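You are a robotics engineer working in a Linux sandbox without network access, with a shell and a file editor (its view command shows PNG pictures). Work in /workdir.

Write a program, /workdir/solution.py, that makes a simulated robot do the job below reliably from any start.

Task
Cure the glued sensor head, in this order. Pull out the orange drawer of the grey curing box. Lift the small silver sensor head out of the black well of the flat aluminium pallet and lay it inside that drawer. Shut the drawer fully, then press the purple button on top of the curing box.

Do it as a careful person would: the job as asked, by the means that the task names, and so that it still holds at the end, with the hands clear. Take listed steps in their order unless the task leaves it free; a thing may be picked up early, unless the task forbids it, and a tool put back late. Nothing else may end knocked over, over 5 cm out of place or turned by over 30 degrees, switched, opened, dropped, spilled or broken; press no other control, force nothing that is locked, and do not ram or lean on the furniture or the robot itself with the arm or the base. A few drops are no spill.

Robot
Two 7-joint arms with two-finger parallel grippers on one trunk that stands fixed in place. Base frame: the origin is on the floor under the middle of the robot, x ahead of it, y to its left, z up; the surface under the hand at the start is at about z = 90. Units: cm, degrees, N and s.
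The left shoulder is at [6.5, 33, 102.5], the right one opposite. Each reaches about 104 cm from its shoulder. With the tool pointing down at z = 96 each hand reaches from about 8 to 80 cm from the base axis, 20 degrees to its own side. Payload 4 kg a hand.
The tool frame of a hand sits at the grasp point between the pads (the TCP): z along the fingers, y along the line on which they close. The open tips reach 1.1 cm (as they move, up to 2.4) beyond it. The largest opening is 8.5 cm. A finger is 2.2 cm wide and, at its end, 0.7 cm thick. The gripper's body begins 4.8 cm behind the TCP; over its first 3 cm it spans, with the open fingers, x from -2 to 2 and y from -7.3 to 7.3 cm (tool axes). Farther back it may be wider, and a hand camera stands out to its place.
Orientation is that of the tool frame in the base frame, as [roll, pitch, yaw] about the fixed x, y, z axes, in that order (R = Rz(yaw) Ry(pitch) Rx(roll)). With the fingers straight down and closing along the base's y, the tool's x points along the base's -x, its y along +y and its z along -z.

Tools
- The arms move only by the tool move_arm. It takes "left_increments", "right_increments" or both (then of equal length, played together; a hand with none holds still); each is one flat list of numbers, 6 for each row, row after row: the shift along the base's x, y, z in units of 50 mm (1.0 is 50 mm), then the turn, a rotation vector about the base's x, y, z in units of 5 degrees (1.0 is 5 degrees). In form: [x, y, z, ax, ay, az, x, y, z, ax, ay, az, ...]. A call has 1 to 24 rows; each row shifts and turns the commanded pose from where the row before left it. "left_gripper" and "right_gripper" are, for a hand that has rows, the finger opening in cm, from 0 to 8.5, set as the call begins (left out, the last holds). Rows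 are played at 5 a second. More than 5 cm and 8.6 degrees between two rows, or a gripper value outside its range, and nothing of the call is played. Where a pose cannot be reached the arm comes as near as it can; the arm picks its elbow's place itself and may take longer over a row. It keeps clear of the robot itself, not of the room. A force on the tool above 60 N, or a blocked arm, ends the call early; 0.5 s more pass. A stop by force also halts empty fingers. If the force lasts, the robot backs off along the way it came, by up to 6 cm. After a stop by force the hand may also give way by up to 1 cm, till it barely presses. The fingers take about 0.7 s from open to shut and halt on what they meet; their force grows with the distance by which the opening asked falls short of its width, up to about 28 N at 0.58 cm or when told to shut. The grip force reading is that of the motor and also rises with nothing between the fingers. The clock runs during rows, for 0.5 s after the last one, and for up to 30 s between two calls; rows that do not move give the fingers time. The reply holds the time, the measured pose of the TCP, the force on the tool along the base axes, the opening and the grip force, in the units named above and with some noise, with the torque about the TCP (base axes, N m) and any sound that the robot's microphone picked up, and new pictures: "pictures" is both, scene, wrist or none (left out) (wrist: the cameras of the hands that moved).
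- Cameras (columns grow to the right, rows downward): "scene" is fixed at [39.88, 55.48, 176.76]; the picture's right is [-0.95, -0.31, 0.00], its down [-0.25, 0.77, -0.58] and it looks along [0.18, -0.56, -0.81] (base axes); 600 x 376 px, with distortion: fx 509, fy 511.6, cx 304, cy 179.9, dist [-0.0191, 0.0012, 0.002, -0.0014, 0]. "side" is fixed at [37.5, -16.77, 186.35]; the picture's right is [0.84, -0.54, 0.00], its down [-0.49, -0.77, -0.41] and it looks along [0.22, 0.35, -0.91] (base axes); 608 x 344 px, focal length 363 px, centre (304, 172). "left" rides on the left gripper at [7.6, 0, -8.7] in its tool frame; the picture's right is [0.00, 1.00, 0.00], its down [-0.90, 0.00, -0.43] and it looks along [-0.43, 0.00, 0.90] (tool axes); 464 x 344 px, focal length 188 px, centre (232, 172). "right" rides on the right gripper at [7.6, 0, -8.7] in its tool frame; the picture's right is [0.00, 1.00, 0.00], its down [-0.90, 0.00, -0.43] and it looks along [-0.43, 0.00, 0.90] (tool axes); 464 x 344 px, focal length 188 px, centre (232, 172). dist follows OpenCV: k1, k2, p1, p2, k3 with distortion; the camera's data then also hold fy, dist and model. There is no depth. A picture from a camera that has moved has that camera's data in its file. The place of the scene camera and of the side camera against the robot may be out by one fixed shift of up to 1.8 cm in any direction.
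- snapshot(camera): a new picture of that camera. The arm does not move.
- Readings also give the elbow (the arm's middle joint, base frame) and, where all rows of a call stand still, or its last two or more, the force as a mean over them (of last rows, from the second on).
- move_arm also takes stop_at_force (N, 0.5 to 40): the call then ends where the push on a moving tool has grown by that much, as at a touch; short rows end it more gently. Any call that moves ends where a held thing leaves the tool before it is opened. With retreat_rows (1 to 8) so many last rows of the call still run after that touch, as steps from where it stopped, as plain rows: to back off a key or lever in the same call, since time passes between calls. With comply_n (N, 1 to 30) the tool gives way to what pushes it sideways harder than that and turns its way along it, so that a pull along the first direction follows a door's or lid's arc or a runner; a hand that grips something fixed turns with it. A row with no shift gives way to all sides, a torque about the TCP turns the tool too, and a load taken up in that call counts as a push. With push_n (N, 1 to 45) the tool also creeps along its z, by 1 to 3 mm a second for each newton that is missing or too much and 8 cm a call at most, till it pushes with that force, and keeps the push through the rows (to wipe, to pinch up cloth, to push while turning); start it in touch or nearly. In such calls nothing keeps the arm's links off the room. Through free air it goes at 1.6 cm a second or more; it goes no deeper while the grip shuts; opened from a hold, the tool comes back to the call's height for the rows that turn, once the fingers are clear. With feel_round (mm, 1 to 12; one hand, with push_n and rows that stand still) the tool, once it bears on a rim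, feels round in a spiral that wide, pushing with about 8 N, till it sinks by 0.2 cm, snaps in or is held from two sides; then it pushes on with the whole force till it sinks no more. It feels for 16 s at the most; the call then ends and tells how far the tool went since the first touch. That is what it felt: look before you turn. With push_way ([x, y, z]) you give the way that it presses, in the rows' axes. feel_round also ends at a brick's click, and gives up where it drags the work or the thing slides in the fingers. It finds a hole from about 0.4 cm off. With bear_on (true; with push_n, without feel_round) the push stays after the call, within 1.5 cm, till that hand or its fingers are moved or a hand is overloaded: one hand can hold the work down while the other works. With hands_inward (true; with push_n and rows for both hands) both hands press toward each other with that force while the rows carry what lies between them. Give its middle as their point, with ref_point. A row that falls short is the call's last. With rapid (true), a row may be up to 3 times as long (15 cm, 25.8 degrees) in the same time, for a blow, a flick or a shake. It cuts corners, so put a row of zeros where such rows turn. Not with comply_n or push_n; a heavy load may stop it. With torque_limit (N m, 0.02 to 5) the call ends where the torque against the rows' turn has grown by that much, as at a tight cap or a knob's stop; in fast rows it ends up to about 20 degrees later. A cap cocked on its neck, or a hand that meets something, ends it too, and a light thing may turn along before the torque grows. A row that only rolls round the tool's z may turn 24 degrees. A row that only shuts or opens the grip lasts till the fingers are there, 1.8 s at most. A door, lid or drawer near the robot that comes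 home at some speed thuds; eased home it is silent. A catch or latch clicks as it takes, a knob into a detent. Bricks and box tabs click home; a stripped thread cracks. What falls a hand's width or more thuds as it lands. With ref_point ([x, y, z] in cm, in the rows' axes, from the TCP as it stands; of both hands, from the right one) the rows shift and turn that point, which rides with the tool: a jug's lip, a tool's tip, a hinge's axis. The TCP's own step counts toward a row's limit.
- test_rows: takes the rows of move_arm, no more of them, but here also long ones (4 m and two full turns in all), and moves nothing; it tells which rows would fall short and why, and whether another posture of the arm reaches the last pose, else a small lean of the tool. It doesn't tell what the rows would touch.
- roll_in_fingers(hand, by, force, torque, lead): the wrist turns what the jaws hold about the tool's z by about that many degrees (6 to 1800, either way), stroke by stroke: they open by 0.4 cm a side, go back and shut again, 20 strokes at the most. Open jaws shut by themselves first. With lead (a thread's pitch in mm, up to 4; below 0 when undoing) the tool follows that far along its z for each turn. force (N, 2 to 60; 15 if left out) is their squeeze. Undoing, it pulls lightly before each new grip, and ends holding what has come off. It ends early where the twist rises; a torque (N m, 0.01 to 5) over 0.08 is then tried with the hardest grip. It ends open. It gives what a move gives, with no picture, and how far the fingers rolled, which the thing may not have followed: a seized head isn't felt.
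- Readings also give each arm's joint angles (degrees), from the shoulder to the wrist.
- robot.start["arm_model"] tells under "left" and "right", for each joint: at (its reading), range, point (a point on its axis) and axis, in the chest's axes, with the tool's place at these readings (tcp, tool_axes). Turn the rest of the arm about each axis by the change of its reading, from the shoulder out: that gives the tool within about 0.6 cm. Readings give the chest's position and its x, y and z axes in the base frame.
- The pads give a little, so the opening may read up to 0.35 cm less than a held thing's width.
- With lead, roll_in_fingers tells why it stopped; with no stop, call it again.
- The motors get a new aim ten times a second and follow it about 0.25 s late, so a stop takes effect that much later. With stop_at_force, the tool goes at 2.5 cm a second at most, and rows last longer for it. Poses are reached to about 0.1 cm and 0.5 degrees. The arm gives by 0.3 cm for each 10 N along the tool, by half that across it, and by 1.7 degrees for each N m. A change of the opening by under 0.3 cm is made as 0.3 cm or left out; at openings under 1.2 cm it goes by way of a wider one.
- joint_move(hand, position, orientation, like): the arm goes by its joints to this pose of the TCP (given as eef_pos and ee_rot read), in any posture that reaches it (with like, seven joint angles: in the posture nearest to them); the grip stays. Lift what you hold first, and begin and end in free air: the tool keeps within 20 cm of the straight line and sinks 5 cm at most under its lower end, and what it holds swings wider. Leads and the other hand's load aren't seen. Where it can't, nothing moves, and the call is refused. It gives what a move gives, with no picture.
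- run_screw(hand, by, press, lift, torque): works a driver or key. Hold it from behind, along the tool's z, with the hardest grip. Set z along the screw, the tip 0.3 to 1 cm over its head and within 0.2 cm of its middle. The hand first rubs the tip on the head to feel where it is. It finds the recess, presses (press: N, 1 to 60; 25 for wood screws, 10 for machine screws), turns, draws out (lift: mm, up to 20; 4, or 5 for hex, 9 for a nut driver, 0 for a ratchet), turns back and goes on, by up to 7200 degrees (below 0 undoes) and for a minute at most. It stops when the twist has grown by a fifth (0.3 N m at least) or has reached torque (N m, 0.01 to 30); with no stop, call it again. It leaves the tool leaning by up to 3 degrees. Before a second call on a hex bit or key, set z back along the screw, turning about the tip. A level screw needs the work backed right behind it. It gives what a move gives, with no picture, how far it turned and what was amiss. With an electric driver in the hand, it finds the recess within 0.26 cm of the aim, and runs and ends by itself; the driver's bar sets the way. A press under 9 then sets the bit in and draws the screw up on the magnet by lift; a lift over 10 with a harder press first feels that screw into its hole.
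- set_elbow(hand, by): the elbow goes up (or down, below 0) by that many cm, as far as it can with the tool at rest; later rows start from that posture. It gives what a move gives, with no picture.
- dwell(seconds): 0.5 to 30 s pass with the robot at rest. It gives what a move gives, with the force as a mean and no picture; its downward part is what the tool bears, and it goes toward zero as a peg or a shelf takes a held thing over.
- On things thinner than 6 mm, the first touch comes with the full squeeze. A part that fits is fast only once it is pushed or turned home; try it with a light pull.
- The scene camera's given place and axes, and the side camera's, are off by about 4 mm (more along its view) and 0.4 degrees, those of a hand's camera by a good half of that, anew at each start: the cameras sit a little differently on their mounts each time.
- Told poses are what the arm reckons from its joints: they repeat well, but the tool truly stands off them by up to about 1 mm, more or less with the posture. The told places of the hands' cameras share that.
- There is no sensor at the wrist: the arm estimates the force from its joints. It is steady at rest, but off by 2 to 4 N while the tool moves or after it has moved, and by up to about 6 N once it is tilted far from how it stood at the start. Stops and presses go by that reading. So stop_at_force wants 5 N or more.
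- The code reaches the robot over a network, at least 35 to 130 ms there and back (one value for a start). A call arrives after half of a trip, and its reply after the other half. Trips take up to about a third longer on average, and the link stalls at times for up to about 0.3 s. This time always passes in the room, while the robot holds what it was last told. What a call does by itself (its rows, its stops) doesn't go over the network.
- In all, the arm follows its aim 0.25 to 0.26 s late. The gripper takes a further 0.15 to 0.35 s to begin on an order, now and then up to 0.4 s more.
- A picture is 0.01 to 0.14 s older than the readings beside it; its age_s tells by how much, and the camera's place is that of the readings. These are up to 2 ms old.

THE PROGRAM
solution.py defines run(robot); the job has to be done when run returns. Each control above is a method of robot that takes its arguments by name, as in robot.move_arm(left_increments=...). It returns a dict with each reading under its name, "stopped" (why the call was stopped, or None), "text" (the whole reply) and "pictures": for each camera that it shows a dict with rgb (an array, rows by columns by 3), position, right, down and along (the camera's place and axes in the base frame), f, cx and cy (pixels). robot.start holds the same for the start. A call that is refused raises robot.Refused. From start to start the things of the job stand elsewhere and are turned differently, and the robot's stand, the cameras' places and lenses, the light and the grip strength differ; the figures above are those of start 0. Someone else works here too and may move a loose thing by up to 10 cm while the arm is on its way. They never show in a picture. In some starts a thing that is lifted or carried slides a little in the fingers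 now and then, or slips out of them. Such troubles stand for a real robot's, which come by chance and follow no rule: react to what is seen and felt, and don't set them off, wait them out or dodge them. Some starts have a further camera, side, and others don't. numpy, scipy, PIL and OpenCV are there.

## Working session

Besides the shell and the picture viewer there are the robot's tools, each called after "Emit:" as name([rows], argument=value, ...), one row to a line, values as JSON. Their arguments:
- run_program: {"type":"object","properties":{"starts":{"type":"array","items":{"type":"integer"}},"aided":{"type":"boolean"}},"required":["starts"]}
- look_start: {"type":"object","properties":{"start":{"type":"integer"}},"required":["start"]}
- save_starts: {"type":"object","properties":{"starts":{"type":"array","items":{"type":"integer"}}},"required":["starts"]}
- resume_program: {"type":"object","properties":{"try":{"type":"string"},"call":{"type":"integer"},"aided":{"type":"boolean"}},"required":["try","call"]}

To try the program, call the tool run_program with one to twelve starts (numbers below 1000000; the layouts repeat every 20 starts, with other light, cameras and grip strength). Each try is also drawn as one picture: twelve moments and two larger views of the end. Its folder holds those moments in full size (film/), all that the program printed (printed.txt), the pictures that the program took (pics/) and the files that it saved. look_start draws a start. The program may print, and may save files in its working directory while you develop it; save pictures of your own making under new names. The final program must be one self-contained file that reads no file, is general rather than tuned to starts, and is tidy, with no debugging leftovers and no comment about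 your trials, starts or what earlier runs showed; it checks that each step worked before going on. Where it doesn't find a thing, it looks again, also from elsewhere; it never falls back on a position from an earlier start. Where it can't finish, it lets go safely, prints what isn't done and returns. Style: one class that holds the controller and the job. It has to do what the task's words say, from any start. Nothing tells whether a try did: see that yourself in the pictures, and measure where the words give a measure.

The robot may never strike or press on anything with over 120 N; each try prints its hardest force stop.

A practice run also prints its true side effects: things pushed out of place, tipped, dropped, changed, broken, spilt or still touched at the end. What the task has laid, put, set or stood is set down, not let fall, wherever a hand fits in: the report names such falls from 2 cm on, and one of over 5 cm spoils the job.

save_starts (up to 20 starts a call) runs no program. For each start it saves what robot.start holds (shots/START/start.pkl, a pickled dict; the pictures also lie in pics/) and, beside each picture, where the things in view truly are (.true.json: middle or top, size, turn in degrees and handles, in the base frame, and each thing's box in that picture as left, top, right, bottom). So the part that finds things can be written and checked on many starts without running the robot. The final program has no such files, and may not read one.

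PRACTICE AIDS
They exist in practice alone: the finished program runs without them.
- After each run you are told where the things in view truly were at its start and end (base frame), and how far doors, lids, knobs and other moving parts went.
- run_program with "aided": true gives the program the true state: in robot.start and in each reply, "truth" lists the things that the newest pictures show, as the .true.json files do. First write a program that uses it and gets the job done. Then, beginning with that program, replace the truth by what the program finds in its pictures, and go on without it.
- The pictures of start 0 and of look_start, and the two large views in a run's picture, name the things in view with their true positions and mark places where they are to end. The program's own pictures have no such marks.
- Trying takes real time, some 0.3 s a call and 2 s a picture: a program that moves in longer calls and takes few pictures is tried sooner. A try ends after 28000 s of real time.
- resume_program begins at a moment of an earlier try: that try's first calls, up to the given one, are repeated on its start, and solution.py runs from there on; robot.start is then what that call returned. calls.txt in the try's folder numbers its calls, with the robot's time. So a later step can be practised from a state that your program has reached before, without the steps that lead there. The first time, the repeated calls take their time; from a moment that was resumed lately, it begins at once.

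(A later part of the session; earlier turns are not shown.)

View /tmp/m_scene0.png

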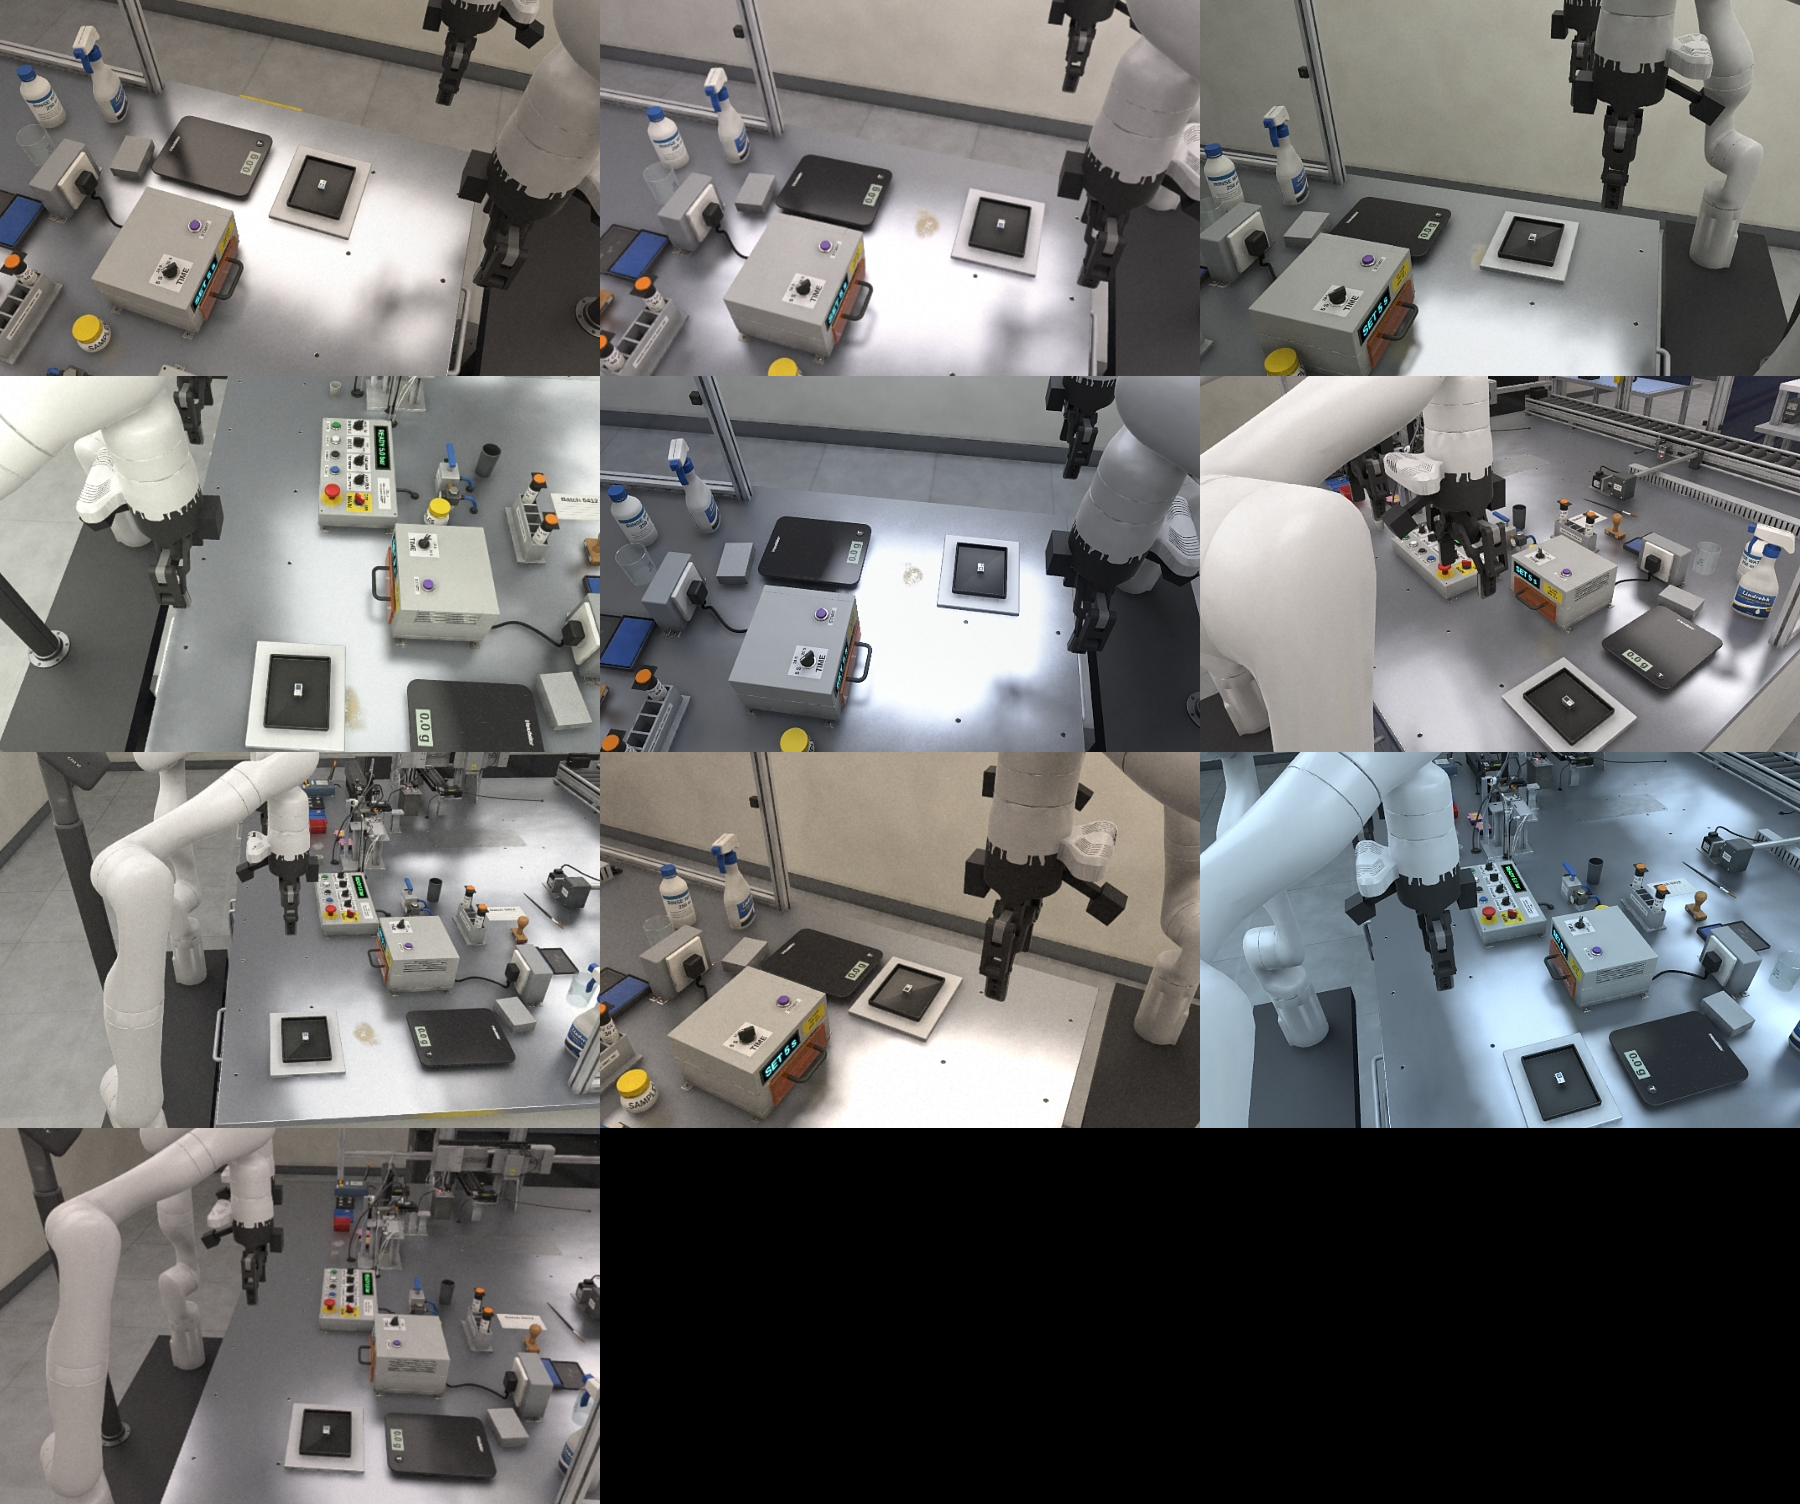

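View /tmp/m_scene1.png

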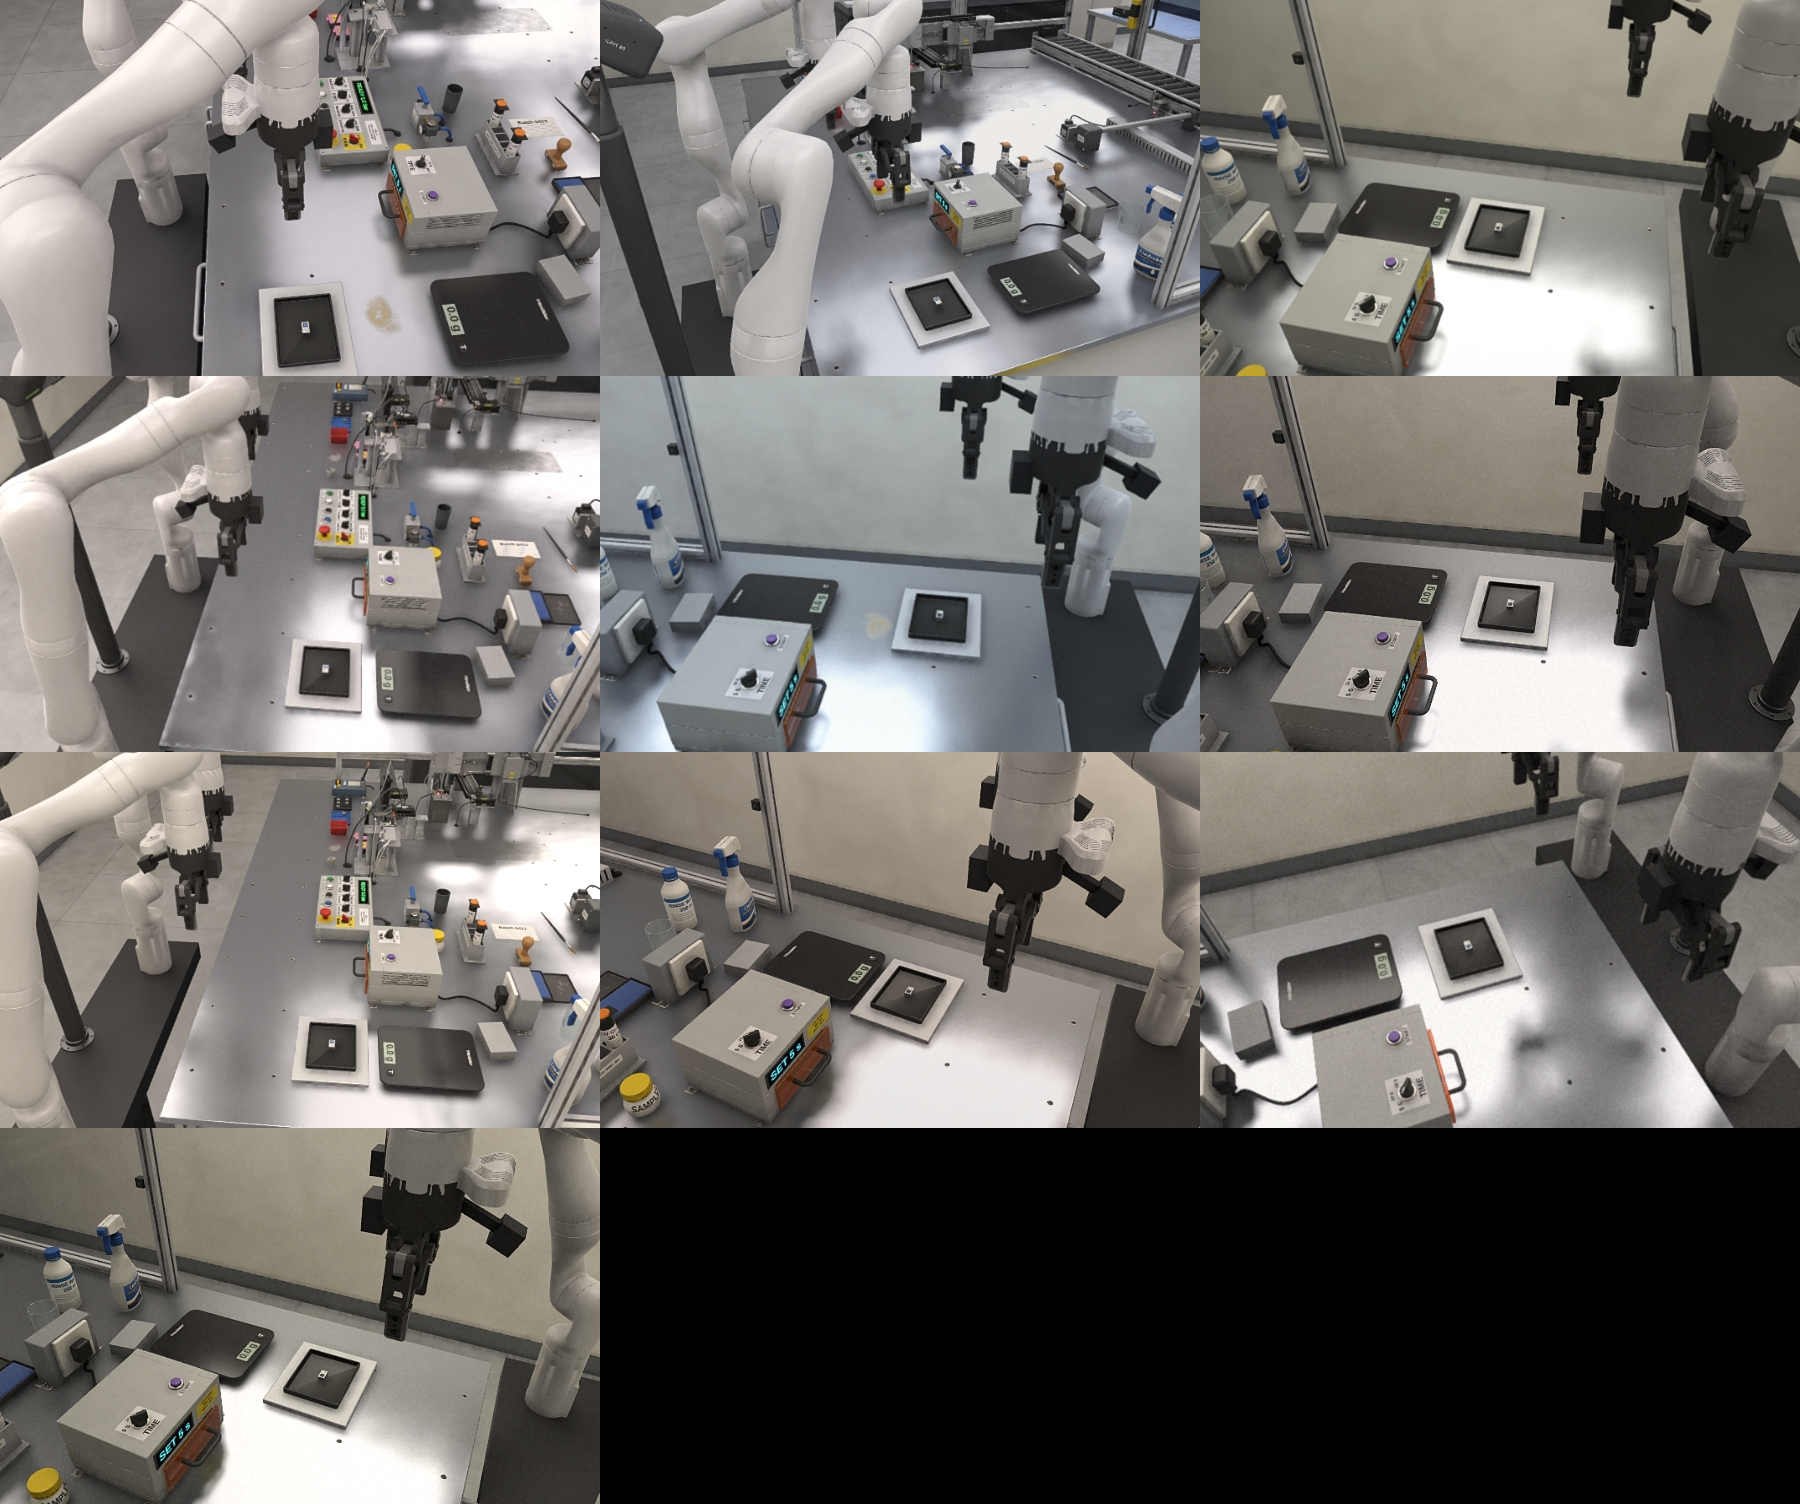

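View /tmp/m_left0.png

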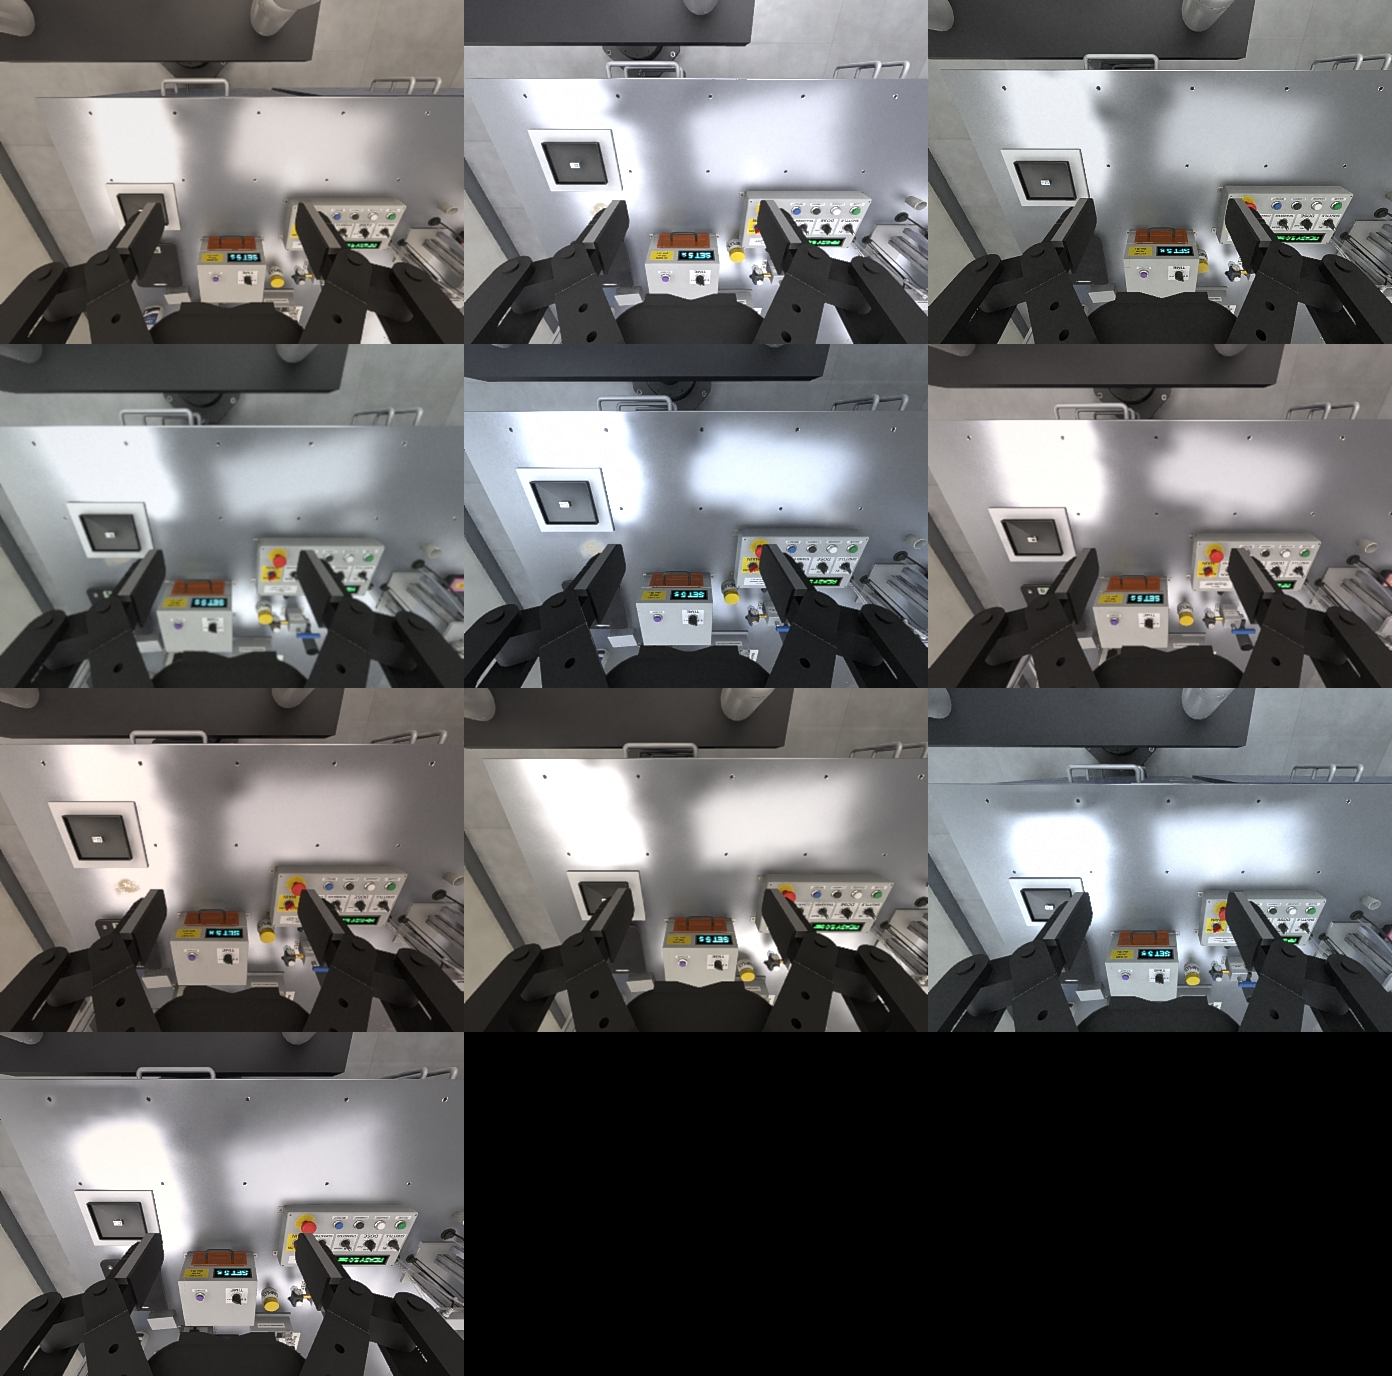

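```bash
mkdir -p /workdir/dev; cd /workdir; cat > dev/base.py <<'E'
import numpy as np, pickle
from scipy.spatial.transform import Rotation as Rot
DOWN=np.diag([-1.,1.,-1.])
def rz(d): return Rot.from_euler('z',d,degrees=True).as_matrix()
def ry(d): return Rot.from_euler('y',d,degrees=True).as_matrix()
def rx(d): return Rot.from_euler('x',d,degrees=True).as_matrix()
class B:
    def __init__(s,robot):
        s.r=robot; s.last=robot.start; s.log=[]
    def pose(s,h):
        return np.array(s.last[h+'_eef_pos'],float),Rot.from_euler('xyz',s.last[h+'_ee_rot'],degrees=True).as_matrix()
    def rep(s,h,tag=''):
        l=s.last
        print(tag,'t',l['clock'],h,l[h+'_eef_pos'],l[h+'_ee_rot'],'F',l[h+'_ft_force'],'gap',l[h+'_finger_gap'],l[h+'_grip_force'],'j',l[h+'_joint angles'],'stop',l['stopped'])
        ex=[x for x in l['text'].split('\n') if not x.startswith(('left_','right_','chest','clock'))]
        if ex: print('    ',ex)
    def go(s,h,p=None,R=None,grip=None,step=4.0,hold=0,tag='',**kw):
        p0,R0=s.pose(h)
        p=p0 if p is None else np.array(p,float); R=R0 if R is None else R
        rv=Rot.from_matrix(R@R0.T).as_rotvec(degrees=True)
        n=max(1,int(np.ceil(max(np.linalg.norm(p-p0)/step,np.linalg.norm(rv)/8))))
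        rows=[list((p-p0)/n/5)+list(rv/n/5)]*n+[[0]*6]*hold
        for i in range(0,len(rows),24):
            a={h+'_increments':[float(x) for r in rows[i:i+24] for x in r]}
            if grip is not None: a[h+'_gripper']=grip
            s.last=s.r.move_arm(**a,**kw)
            if s.last['stopped']: break
        s.rep(h,tag+' ->'+str(np.round(p,2)))
        return s.last
    def snap(s,c,tag=''):
        r=s.r.snapshot(camera=c)
        s.log.append((tag,c,r)); 
        return r
    def save(s):
        pickle.dump(s.log,open('log.pkl','wb'))
E
cat dev/base.py > solution.py; cat >> solution.py <<'E'
def run(robot):
    b=B(robot)
    T={t['name']:t for t in robot.start['truth']} if isinstance(robot.start['truth'],list) else None
    print(robot.start['truth'])
    H=np.array(T['curing drawer']['handles'][0]); S=np.array(T['sensor head']['centre'])
    b.go('left',H+[-10,0,18],DOWN); r=b.snap('left','a'); print(r.keys()); print(r['text'])
    b.go('left',H+[-8,0,8],DOWN); b.snap('left','b')
    b.go('left',H+[-7,0,3],ry(-30)@DOWN); b.snap('left','c')
    b.go('left',H+[-7,6,4],ry(-30)@DOWN); b.snap('left','d')
    b.go('left',H+[-7,-6,4],ry(-30)@DOWN); b.snap('left','e')
    b.go('left',H+[-7,0,16],DOWN)
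    b.go('left',H+[6,0,16],DOWN); b.snap('left','f')
    b.go('left',H+[10,0,14],ry(20)@DOWN); b.snap('left','g')
    b.go('left',H+[2,0,16],rz(90)@DOWN); b.snap('left','h')
    b.go('left',H+[-15,10,25],DOWN)
    b.go('right',S+[0,0,16],DOWN); b.snap('right','i')
    b.go('right',S+[0,0,8],DOWN); b.snap('right','j')
    b.go('right',S+[0,0,3.5],DOWN); b.snap('right','k')
    b.go('right',S+[0,0,4],rz(90)@DOWN); b.snap('right','l')
    b.go('right',S+[0,0,4],rz(45)@DOWN,grip=3.5); b.snap('right','m')
    b.go('right',S+[0,0,4],DOWN,grip=0); b.snap('right','n')
    b.snap('scene','o'); b.snap('side','p')
    b.save()
E
```

```text
(no output)
```

Emit:
run_program(starts=[0], aided=true)

```text
start 0: the program ran to its end; ended at 31 s after 32 calls; force stops 0; side effects: none; picture: runs/002_start0/film.png
truly, at the start (base frame, cm): curing drawer middle [71.0, 23.5, 92.7], slid to 0.0 (shut 0.0, open 11.5); sensor head middle [55.4, -2.0, 92.1], turned -90.0 degrees; purple start button middle [72.0, 19.0, 101.5], slid to -0.0 (shut 0.0, open 0.3); conveyor pallet middle [55.4, -2.0, 91.2], turned -90.0 degrees
truly, at the end (base frame, cm): curing drawer middle [71.0, 23.5, 92.7], slid to 0.0 (shut 0.0, open 11.5); sensor head middle [55.4, -2.0, 92.1], turned -90.0 degrees; purple start button middle [72.0, 19.0, 101.5], slid to -0.0 (shut 0.0, open 0.3); conveyor pallet middle [55.4, -2.0, 91.2], turned -90.0 degrees; bench scale tare button middle [71.4, -8.5, 91.9], slid to -0.0 (shut 0.0, open 0.2); bench scale middle [80.0, -3.0, 90.9], turned -90.0 degrees; red emergency stop button middle [54.8, 44.5, 96.5], slid to 0.0 (shut 0.0, open 0.6); main switch middle [60.7, 43.5, 95.4], turned to 90.0 degrees (shut 0.0, open 90.0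); top right drawer middle [42.7, 13.2, 74.8], slid to 0.0 (shut 0.0, open 36.0); cure time dial middle [72.0, 28.0, 101.9], turned to 0.0 degrees (shut 0.0, open 110.0); conveyor switch middle [60.7, 49.5, 95.4], turned to 0.0 degrees (shut 0.0, open 70.0); blue reset button middle [55.3, 52.5, 95.0], slid to -0.0 (shut 0.0, open 0.3); transfer switch middle [60.7, 55.5, 95.4], turned to 0.0 degrees (shut 0.0, open 70.0); black camera button middle [55.3, 57.5, 95.0], slid to -0.0 (shut 0.0, open 0.3); cleanroom sponge middle [96.0, 3.0, 91.4]; curing box cord middle [92.4, 16.5, 90.9]
truly, parts that move: curing drawer slides from 0 (shut) to 115 (open) mm: 0 at the start, 0 to 0 on the way, 0 at the end; purple start button slides from 0 (shut) to 3 (open) mm: -0 at the start, -0 to -0 on the way, -0 at the end; cure time dial turns from 0 (shut) to 110 (open) degrees: 0 at the start, 0 to 0 on the way, 0 at the end; red emergency stop button slides from 0 (shut) to 6 (open) mm: 0 at the start, 0 to 0 on the way, 0 at the end; main switch turns from 0 (shut) to 90 (open) degrees: 90 at the start, 90 to 90 on the way, 90 at the end; conveyor switch turns from 0 (shut) to 70 (open) degrees: 0 at the start, 0 to 0 on the way, 0 at the end; blue reset button slides from 0 (shut) to 3 (open) mm: -0 at the start, -0 to -0 on the way, -0 at the end; transfer switch turns from 0 (shut) to 70 (open) degrees: 0 at the start, 0 to 0 on the way, 0 at the end
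 allow a turn about the tool's z of: [0.0, -350.0]"]
 ->[ 73.4  23.5 108.2] t 12.4 left [67.75, 23.51, 110.12] [179.8, 0.3, -179.7] F [0.0, 0.4, -0.2] gap 8.52 0.0 j [8.9, 54.3, 2.0, 9.0, -1.5, 116.4, 171.2] stop None
     ['left hand out of reach, approached as far as the arm can: row 1 (row 1: joint 6 at its end (1 is at the shoulder); short by 2.0 cm and 7.0 degrees)', "left joints allow a turn about the tool's z of: [0.0, -350.0]"]
 ->[ 65.4  23.5 110.2] t 15.5 left [65.35, 23.52, 110.27] [-179.9, 0.1, -90.1] F [0.7, 0.0, 0.9] gap 8.52 0.0 j [11.4, 45.4, 10.0, 27.5, -7.3, 107.3, 83.5] stop None
     ["left joints allow a turn about the tool's z of: [100.0, -270.0]"]
 ->[ 48.4  33.5 119.2] t 18.9 left [48.46, 33.51, 119.16] [180.0, 0.0, 179.9] F [1.3, 0.2, 0.7] gap 8.52 0.0 j [-14.5, 17.8, -21.8, 59.7, 6.7, 103.6, 175.3] stop None
     ["left joints allow a turn about the tool's z of: [0.0, -360.0]"]
 ->[ 55.4  -2.  108.1] t 20.8 right [55.42, -2.0, 108.07] [180.0, -0.2, -180.0] F [0.2, 1.1, 0.1] gap 8.52 0.0 j [31.8, 40.5, -0.3, 41.2, 0.1, 98.5, 148.0] stop None
     ["right joints allow a turn about the tool's z of: [340.0, -30.0]"]
 ->[ 55.4  -2.  100.1] t 21.9 right [55.32, -2.06, 100.21] [-180.0, 0.1, -180.0] F [0.3, 1.0, 1.1] gap 8.52 0.1 j [32.6, 39.8, 1.3, 56.9, -0.7, 83.2, 148.5] stop None
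     ["right joints allow a turn about the tool's z of: [350.0, -30.0]"]
 ->[55.4 -2.  95.6] t 23.0 right [55.4, -1.97, 95.49] [-180.0, 0.1, -180.0] F [0.2, 0.9, 0.7] gap 8.52 0.0 j [32.3, 41.4, 0.6, 62.6, -0.3, 76.0, 148.2] stop None
     ["right joints allow a turn about the tool's z of: [360.0, -40.0]"]
 ->[55.4 -2.  96.1] t 26.6 right [55.34, -2.01, 95.92] [-179.8, 0.2, -112.8] F [0.5, -0.3, 0.2] gap 8.52 0.1 j [8.6, 78.1, -115.1, 61.3, 91.4, 117.4, 175.1] stop None
     ['right hand out of reach, approached as far as the arm can: row 10 (row 10: joint 6, 7 at its end (1 is at the shoulder); short by 0.1 cm and 8.0 degrees)', "right joints allow a turn about the tool's z of: [350.0, 0.0]"]
 ->[55.4 -2.  96.1] t 28.4 right [55.37, -1.93, 96.1] [180.0, 0.0, -134.8] F [1.2, 1.2, -0.2] gap 3.48 0.0 j [6.7, 72.5, -103.5, 60.4, 80.7, 110.0, 154.4] stop None
     ["right joints allow a turn about the tool's z of: [340.0, -20.0]"]
 ->[55.4 -2.  96.1] t 30.2 right [55.4, -2.05, 96.12] [180.0, -0.1, 179.9] F [0.2, 0.5, 0.5] gap 0.0 22.2 j [5.4, 64.7, -87.1, 60.2, 66.3, 100.0, 112.8] stop None
     ["right joints allow a turn about the tool's z of: [310.0, -60.0]"]
```

```bash
cd /workdir; ls runs/002_start0 runs/002_start0/pics; cut -c1-330 runs/002_start0/printed.txt | head -40; cat > dev/mont.py <<'E'
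import sys
from PIL import Image, ImageDraw
out=sys.argv[1]; cols=int(sys.argv[2]); sc=float(sys.argv[3]); fs=sys.argv[4:]
ims=[Image.open(f).convert('RGB') for f in fs]
ims=[i.resize((int(i.width*sc),int(i.height*sc)),Image.LANCZOS) for i in ims]
W=max(i.width for i in ims);H=max(i.height for i in ims)
M=Image.new('RGB',(W*cols,H*((len(ims)+cols-1)//cols)))
for j,im in enumerate(ims):
    ImageDraw.Draw(im).text((3,3),'/'.join(fs[j].split('/')[-3:]),fill=(255,0,0))
    M.paste(im,((j%cols)*W,(j//cols)*H))
M.save(out)
E
python3 dev/mont.py /tmp/a.png 2 1.7 $(ls runs/002_start0/pics/*left.png | tail -8 | head -4);python3 dev/mont.py /tmp/b.png 2 1.7 $(ls runs/002_start0/pics/*left.png | tail -4); python3 dev/mont.py /tmp/c.png 3 1.3 $(ls runs/002_start0/pics/*right.png | tail -6)
```

```text
runs/002_start0:
calls.txt
film
film.png
log.pkl
pics
printed.txt
solution.py

runs/002_start0/pics:
000_left.json
000_left.png
000_right.json
000_right.png
000_scene.json
000_scene.png
000_side.json
000_side.png
002_left.json
002_left.png
004_left.json
004_left.png
007_left.json
007_left.png
009_left.json
009_left.png
011_left.json
011_left.png
015_left.json
015_left.png
017_left.json
017_left.png
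019_left.json
019_left.png
023_right.json
023_right.png
025_right.json
025_right.png
027_right.json
027_right.png
030_right.json
030_right.png
032_right.json
032_right.png
034_right.json
034_right.png
035_scene.json
035_scene.png
036_side.json
036_side.png
[{'name': 'curing drawer', 'centre': [71.0, 23.5, 92.7], 'handles': [[63.4, 23.5, 94.2]], 'moves': 'slides', 'axis': [-1.0, 0.0, 0.0], 'now': 0.0, 'shut_open': [0.0, 11.5]}, {'name': 'sensor head', 'centre': [55.4, -2.0, 92.1], 'size': [2.1, 1.3, 1.0], 'yaw': -90.0, 'tilt': 0, 'foot_top_z': [91.6, 92.6]}, {'name': 'purple start 
 ->[ 53.4  23.5 112.2] t 2.4 left [53.39, 23.55, 112.23] [180.0, -0.2, 180.0] F [1.2, 1.3, 1.2] gap 8.52 0.0 j [22.8, 24.2, 20.6, 62.6, -8.3, 94.7, 175.3] stop None
     ["left joints allow a turn about the tool's z of: [0.0, -360.0]"]
dict_keys(['stopped', 'text', 'taken', 'truth', 'pictures'])
taken
 ->[ 55.4  23.5 102.2] t 3.6 left [55.37, 23.38, 102.21] [180.0, -0.1, 180.0] F [0.3, 2.4, 0.8] gap 8.52 0.1 j [20.5, 28.0, 16.0, 74.7, -7.6, 78.5, 175.3] stop None
     ["left joints allow a turn about the tool's z of: [0.0, -360.0]"]
 ->[56.4 23.5 97.2] t 5.4 left [56.37, 23.61, 97.16] [-179.8, 30.4, -180.0] F [1.3, -0.3, 0.9] gap 8.52 0.0 j [30.0, 15.4, 18.9, 113.0, 3.8, 22.8, 163.8] stop None
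     ["left joints allow a turn about the tool's z of: [70.0, -360.0]"]
 ->[56.4 29.5 98.2] t 6.5 left [56.45, 29.5, 98.23] [-179.9, 30.1, -180.0] F [1.9, 1.5, 1.2] gap 8.52 0.0 j [6.7, 13.2, 1.5, 112.6, 5.5, 24.3, 170.2] stop None
     ["left joints allow a turn about the tool's z of: [60.0, -360.0]"]
 ->[56.4 17.5 98.2] t 8.0 left [56.45, 17.45, 98.18] [179.4, 29.7, 179.9] F [1.7, -0.1, 0.4] gap 8.52 0.1 j [29.3, 17.1, 6.7, 107.0, 20.0, 30.1, 141.6] stop None
     ["left joints allow a turn about the tool's z of: [70.0, -360.0]"]
 ->[ 56.4  23.5 110.2] t 9.8 left [56.3, 23.47, 110.18] [-179.6, 0.1, 179.9] F [1.7, 0.8, 0.6] gap 8.52 0.0 j [11.2, 27.9, 1.6, 59.4, -1.1, 92.5, 170.3] stop None
     ["left joints allow a turn about the tool's z of: [10.0, -360.0]"]
 ->[ 69.4  23.5 110.2] t 11.5 left [67.75, 23.51, 110.08] [179.8, 0.3, -179.7] F [0.0, 0.5, -0.2] gap 8.52 0.0 j [8.9, 54.4, 2.0, 9.0, -1.5, 116.4, 171.2] stop None
     ['left hand out of reach, approached as far as the arm can: row 4 (row 4: joint 6 at its end (1 is at the shoulder); short by 1.7 cm and 0.0 degrees)', "left joints allow a turn about the tool's z of: [0.0, -350.0]"]
 ->[ 73.4  23.5 108.2] t 12.4 left [67.75, 23.51, 110.12] [179.8, 0.3, -179.7] F [0.0, 0.4, -0.2] gap 8.52 0.0 j [8.9, 54.3, 2.0, 9.0, -1.5, 116.4, 171.2] stop None
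     ['left hand out of reach, approached as far as the arm can: row 1 (row 1: joint 6 at its end (1 is at the shoulder); short by 2.0 cm and 7.0 degrees)', "left joints allow a turn about the tool's z of: [0.0, -350.0]"]
 ->[ 65.4  23.5 110.2] t 15.5 left [65.35, 23.52, 110.27] [-179.9, 0.1, -90.1] F [0.7, 0.0, 0.9] gap 8.52 0.0 j [11.4, 45.4, 10.0, 27.5, -7.3, 107.3, 83.5] stop None
     ["left joints allow a turn about the tool's z of: [100.0, -270.0]"]
 ->[ 48.4  33.5 119.2] t 18.9 left [48.46, 33.51, 119.16] [180.0, 0.0, 179.9] F [1.3, 0.2, 0.7] gap 8.52 0.0 j [-14.5, 17.8, -21.8, 59.7, 6.7, 103.6, 175.3] stop None
     ["left joints allow a turn about the tool's z of: [0.0, -360.0]"]
 ->[ 55.4  -2.  108.1] t 20.8 right [55.42, -2.0, 108.07] [180.0, -0.2, -180.0] F [0.2, 1.1, 0.1] gap 8.52 0.0 j [31.8, 40.5, -0.3, 41.2, 0.1, 98.5, 148.0] stop None
     ["right joints allow a turn about the tool's z of: [340.0, -30.0]"]
 ->[ 55.4  -2.  100.1] t 21.9 right [55.32, -2.06, 100.21] [-180.0, 0.1, -180.0] F [0.3, 1.0, 1.1] gap 8.52 0.1 j [32.6, 39.8, 1.3, 56.9, -0.7, 83.2, 148.5] stop None
     ["right joints allow a turn about the tool's z of: [350.0, -30.0]"]
 ->[55.4 -2.  95.6] t 23.0 right [55.4, -1.97, 95.49] [-180.0, 0.1, -180.0] F [0.2, 0.9, 0.7] gap 8.52 0.0 j [32.3, 41.4, 0.6, 62.6, -0.3, 76.0, 148.2] stop None
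     ["right joints allow a turn about the tool's z of: [360.0, -40.0]"]
 ->[55.4 -2.  96.1] t 26.6 right [55.34, -2.01, 95.92] [-179.8, 0.2, -112.8] F [0.5, -0.3, 0.2] gap 8.52 0.1 j [8.6, 78.1, -115.1, 61.3, 91.4, 117.4, 175.1] stop None
     ['right hand out of reach, approached as far as the arm can: row 10 (row 10: joint 6, 7 at its end (1 is at the shoulder); short by 0.1 cm and 8.0 degrees)', "right joints allow a turn about the tool's z of: [350.0, 0.0]"]
 ->[55.4 -2.  96.1] t 28.4 right [55.37, -1.93, 96.1] [180.0, 0.0, -134.8] F [1.2, 1.2, -0.2] gap 3.48 0.0 j [6.7, 72.5, -103.5, 60.4, 80.7, 110.0, 154.4] stop None
     ["right joints allow a turn about the tool's z of: [340.0, -20.0]"]
 ->[55.4 -2.  96.1] t 30.2 right [55.4, -2.05, 96.12] [180.0, -0.1, 179.9] F [0.2, 0.5, 0.5] gap 0.0 22.2 j [5.4, 64.7, -87.1, 60.2, 66.3, 100.0, 112.8] stop None
     ["right joints allow a turn about the tool's z of: [310.0, -60.0]"]
```

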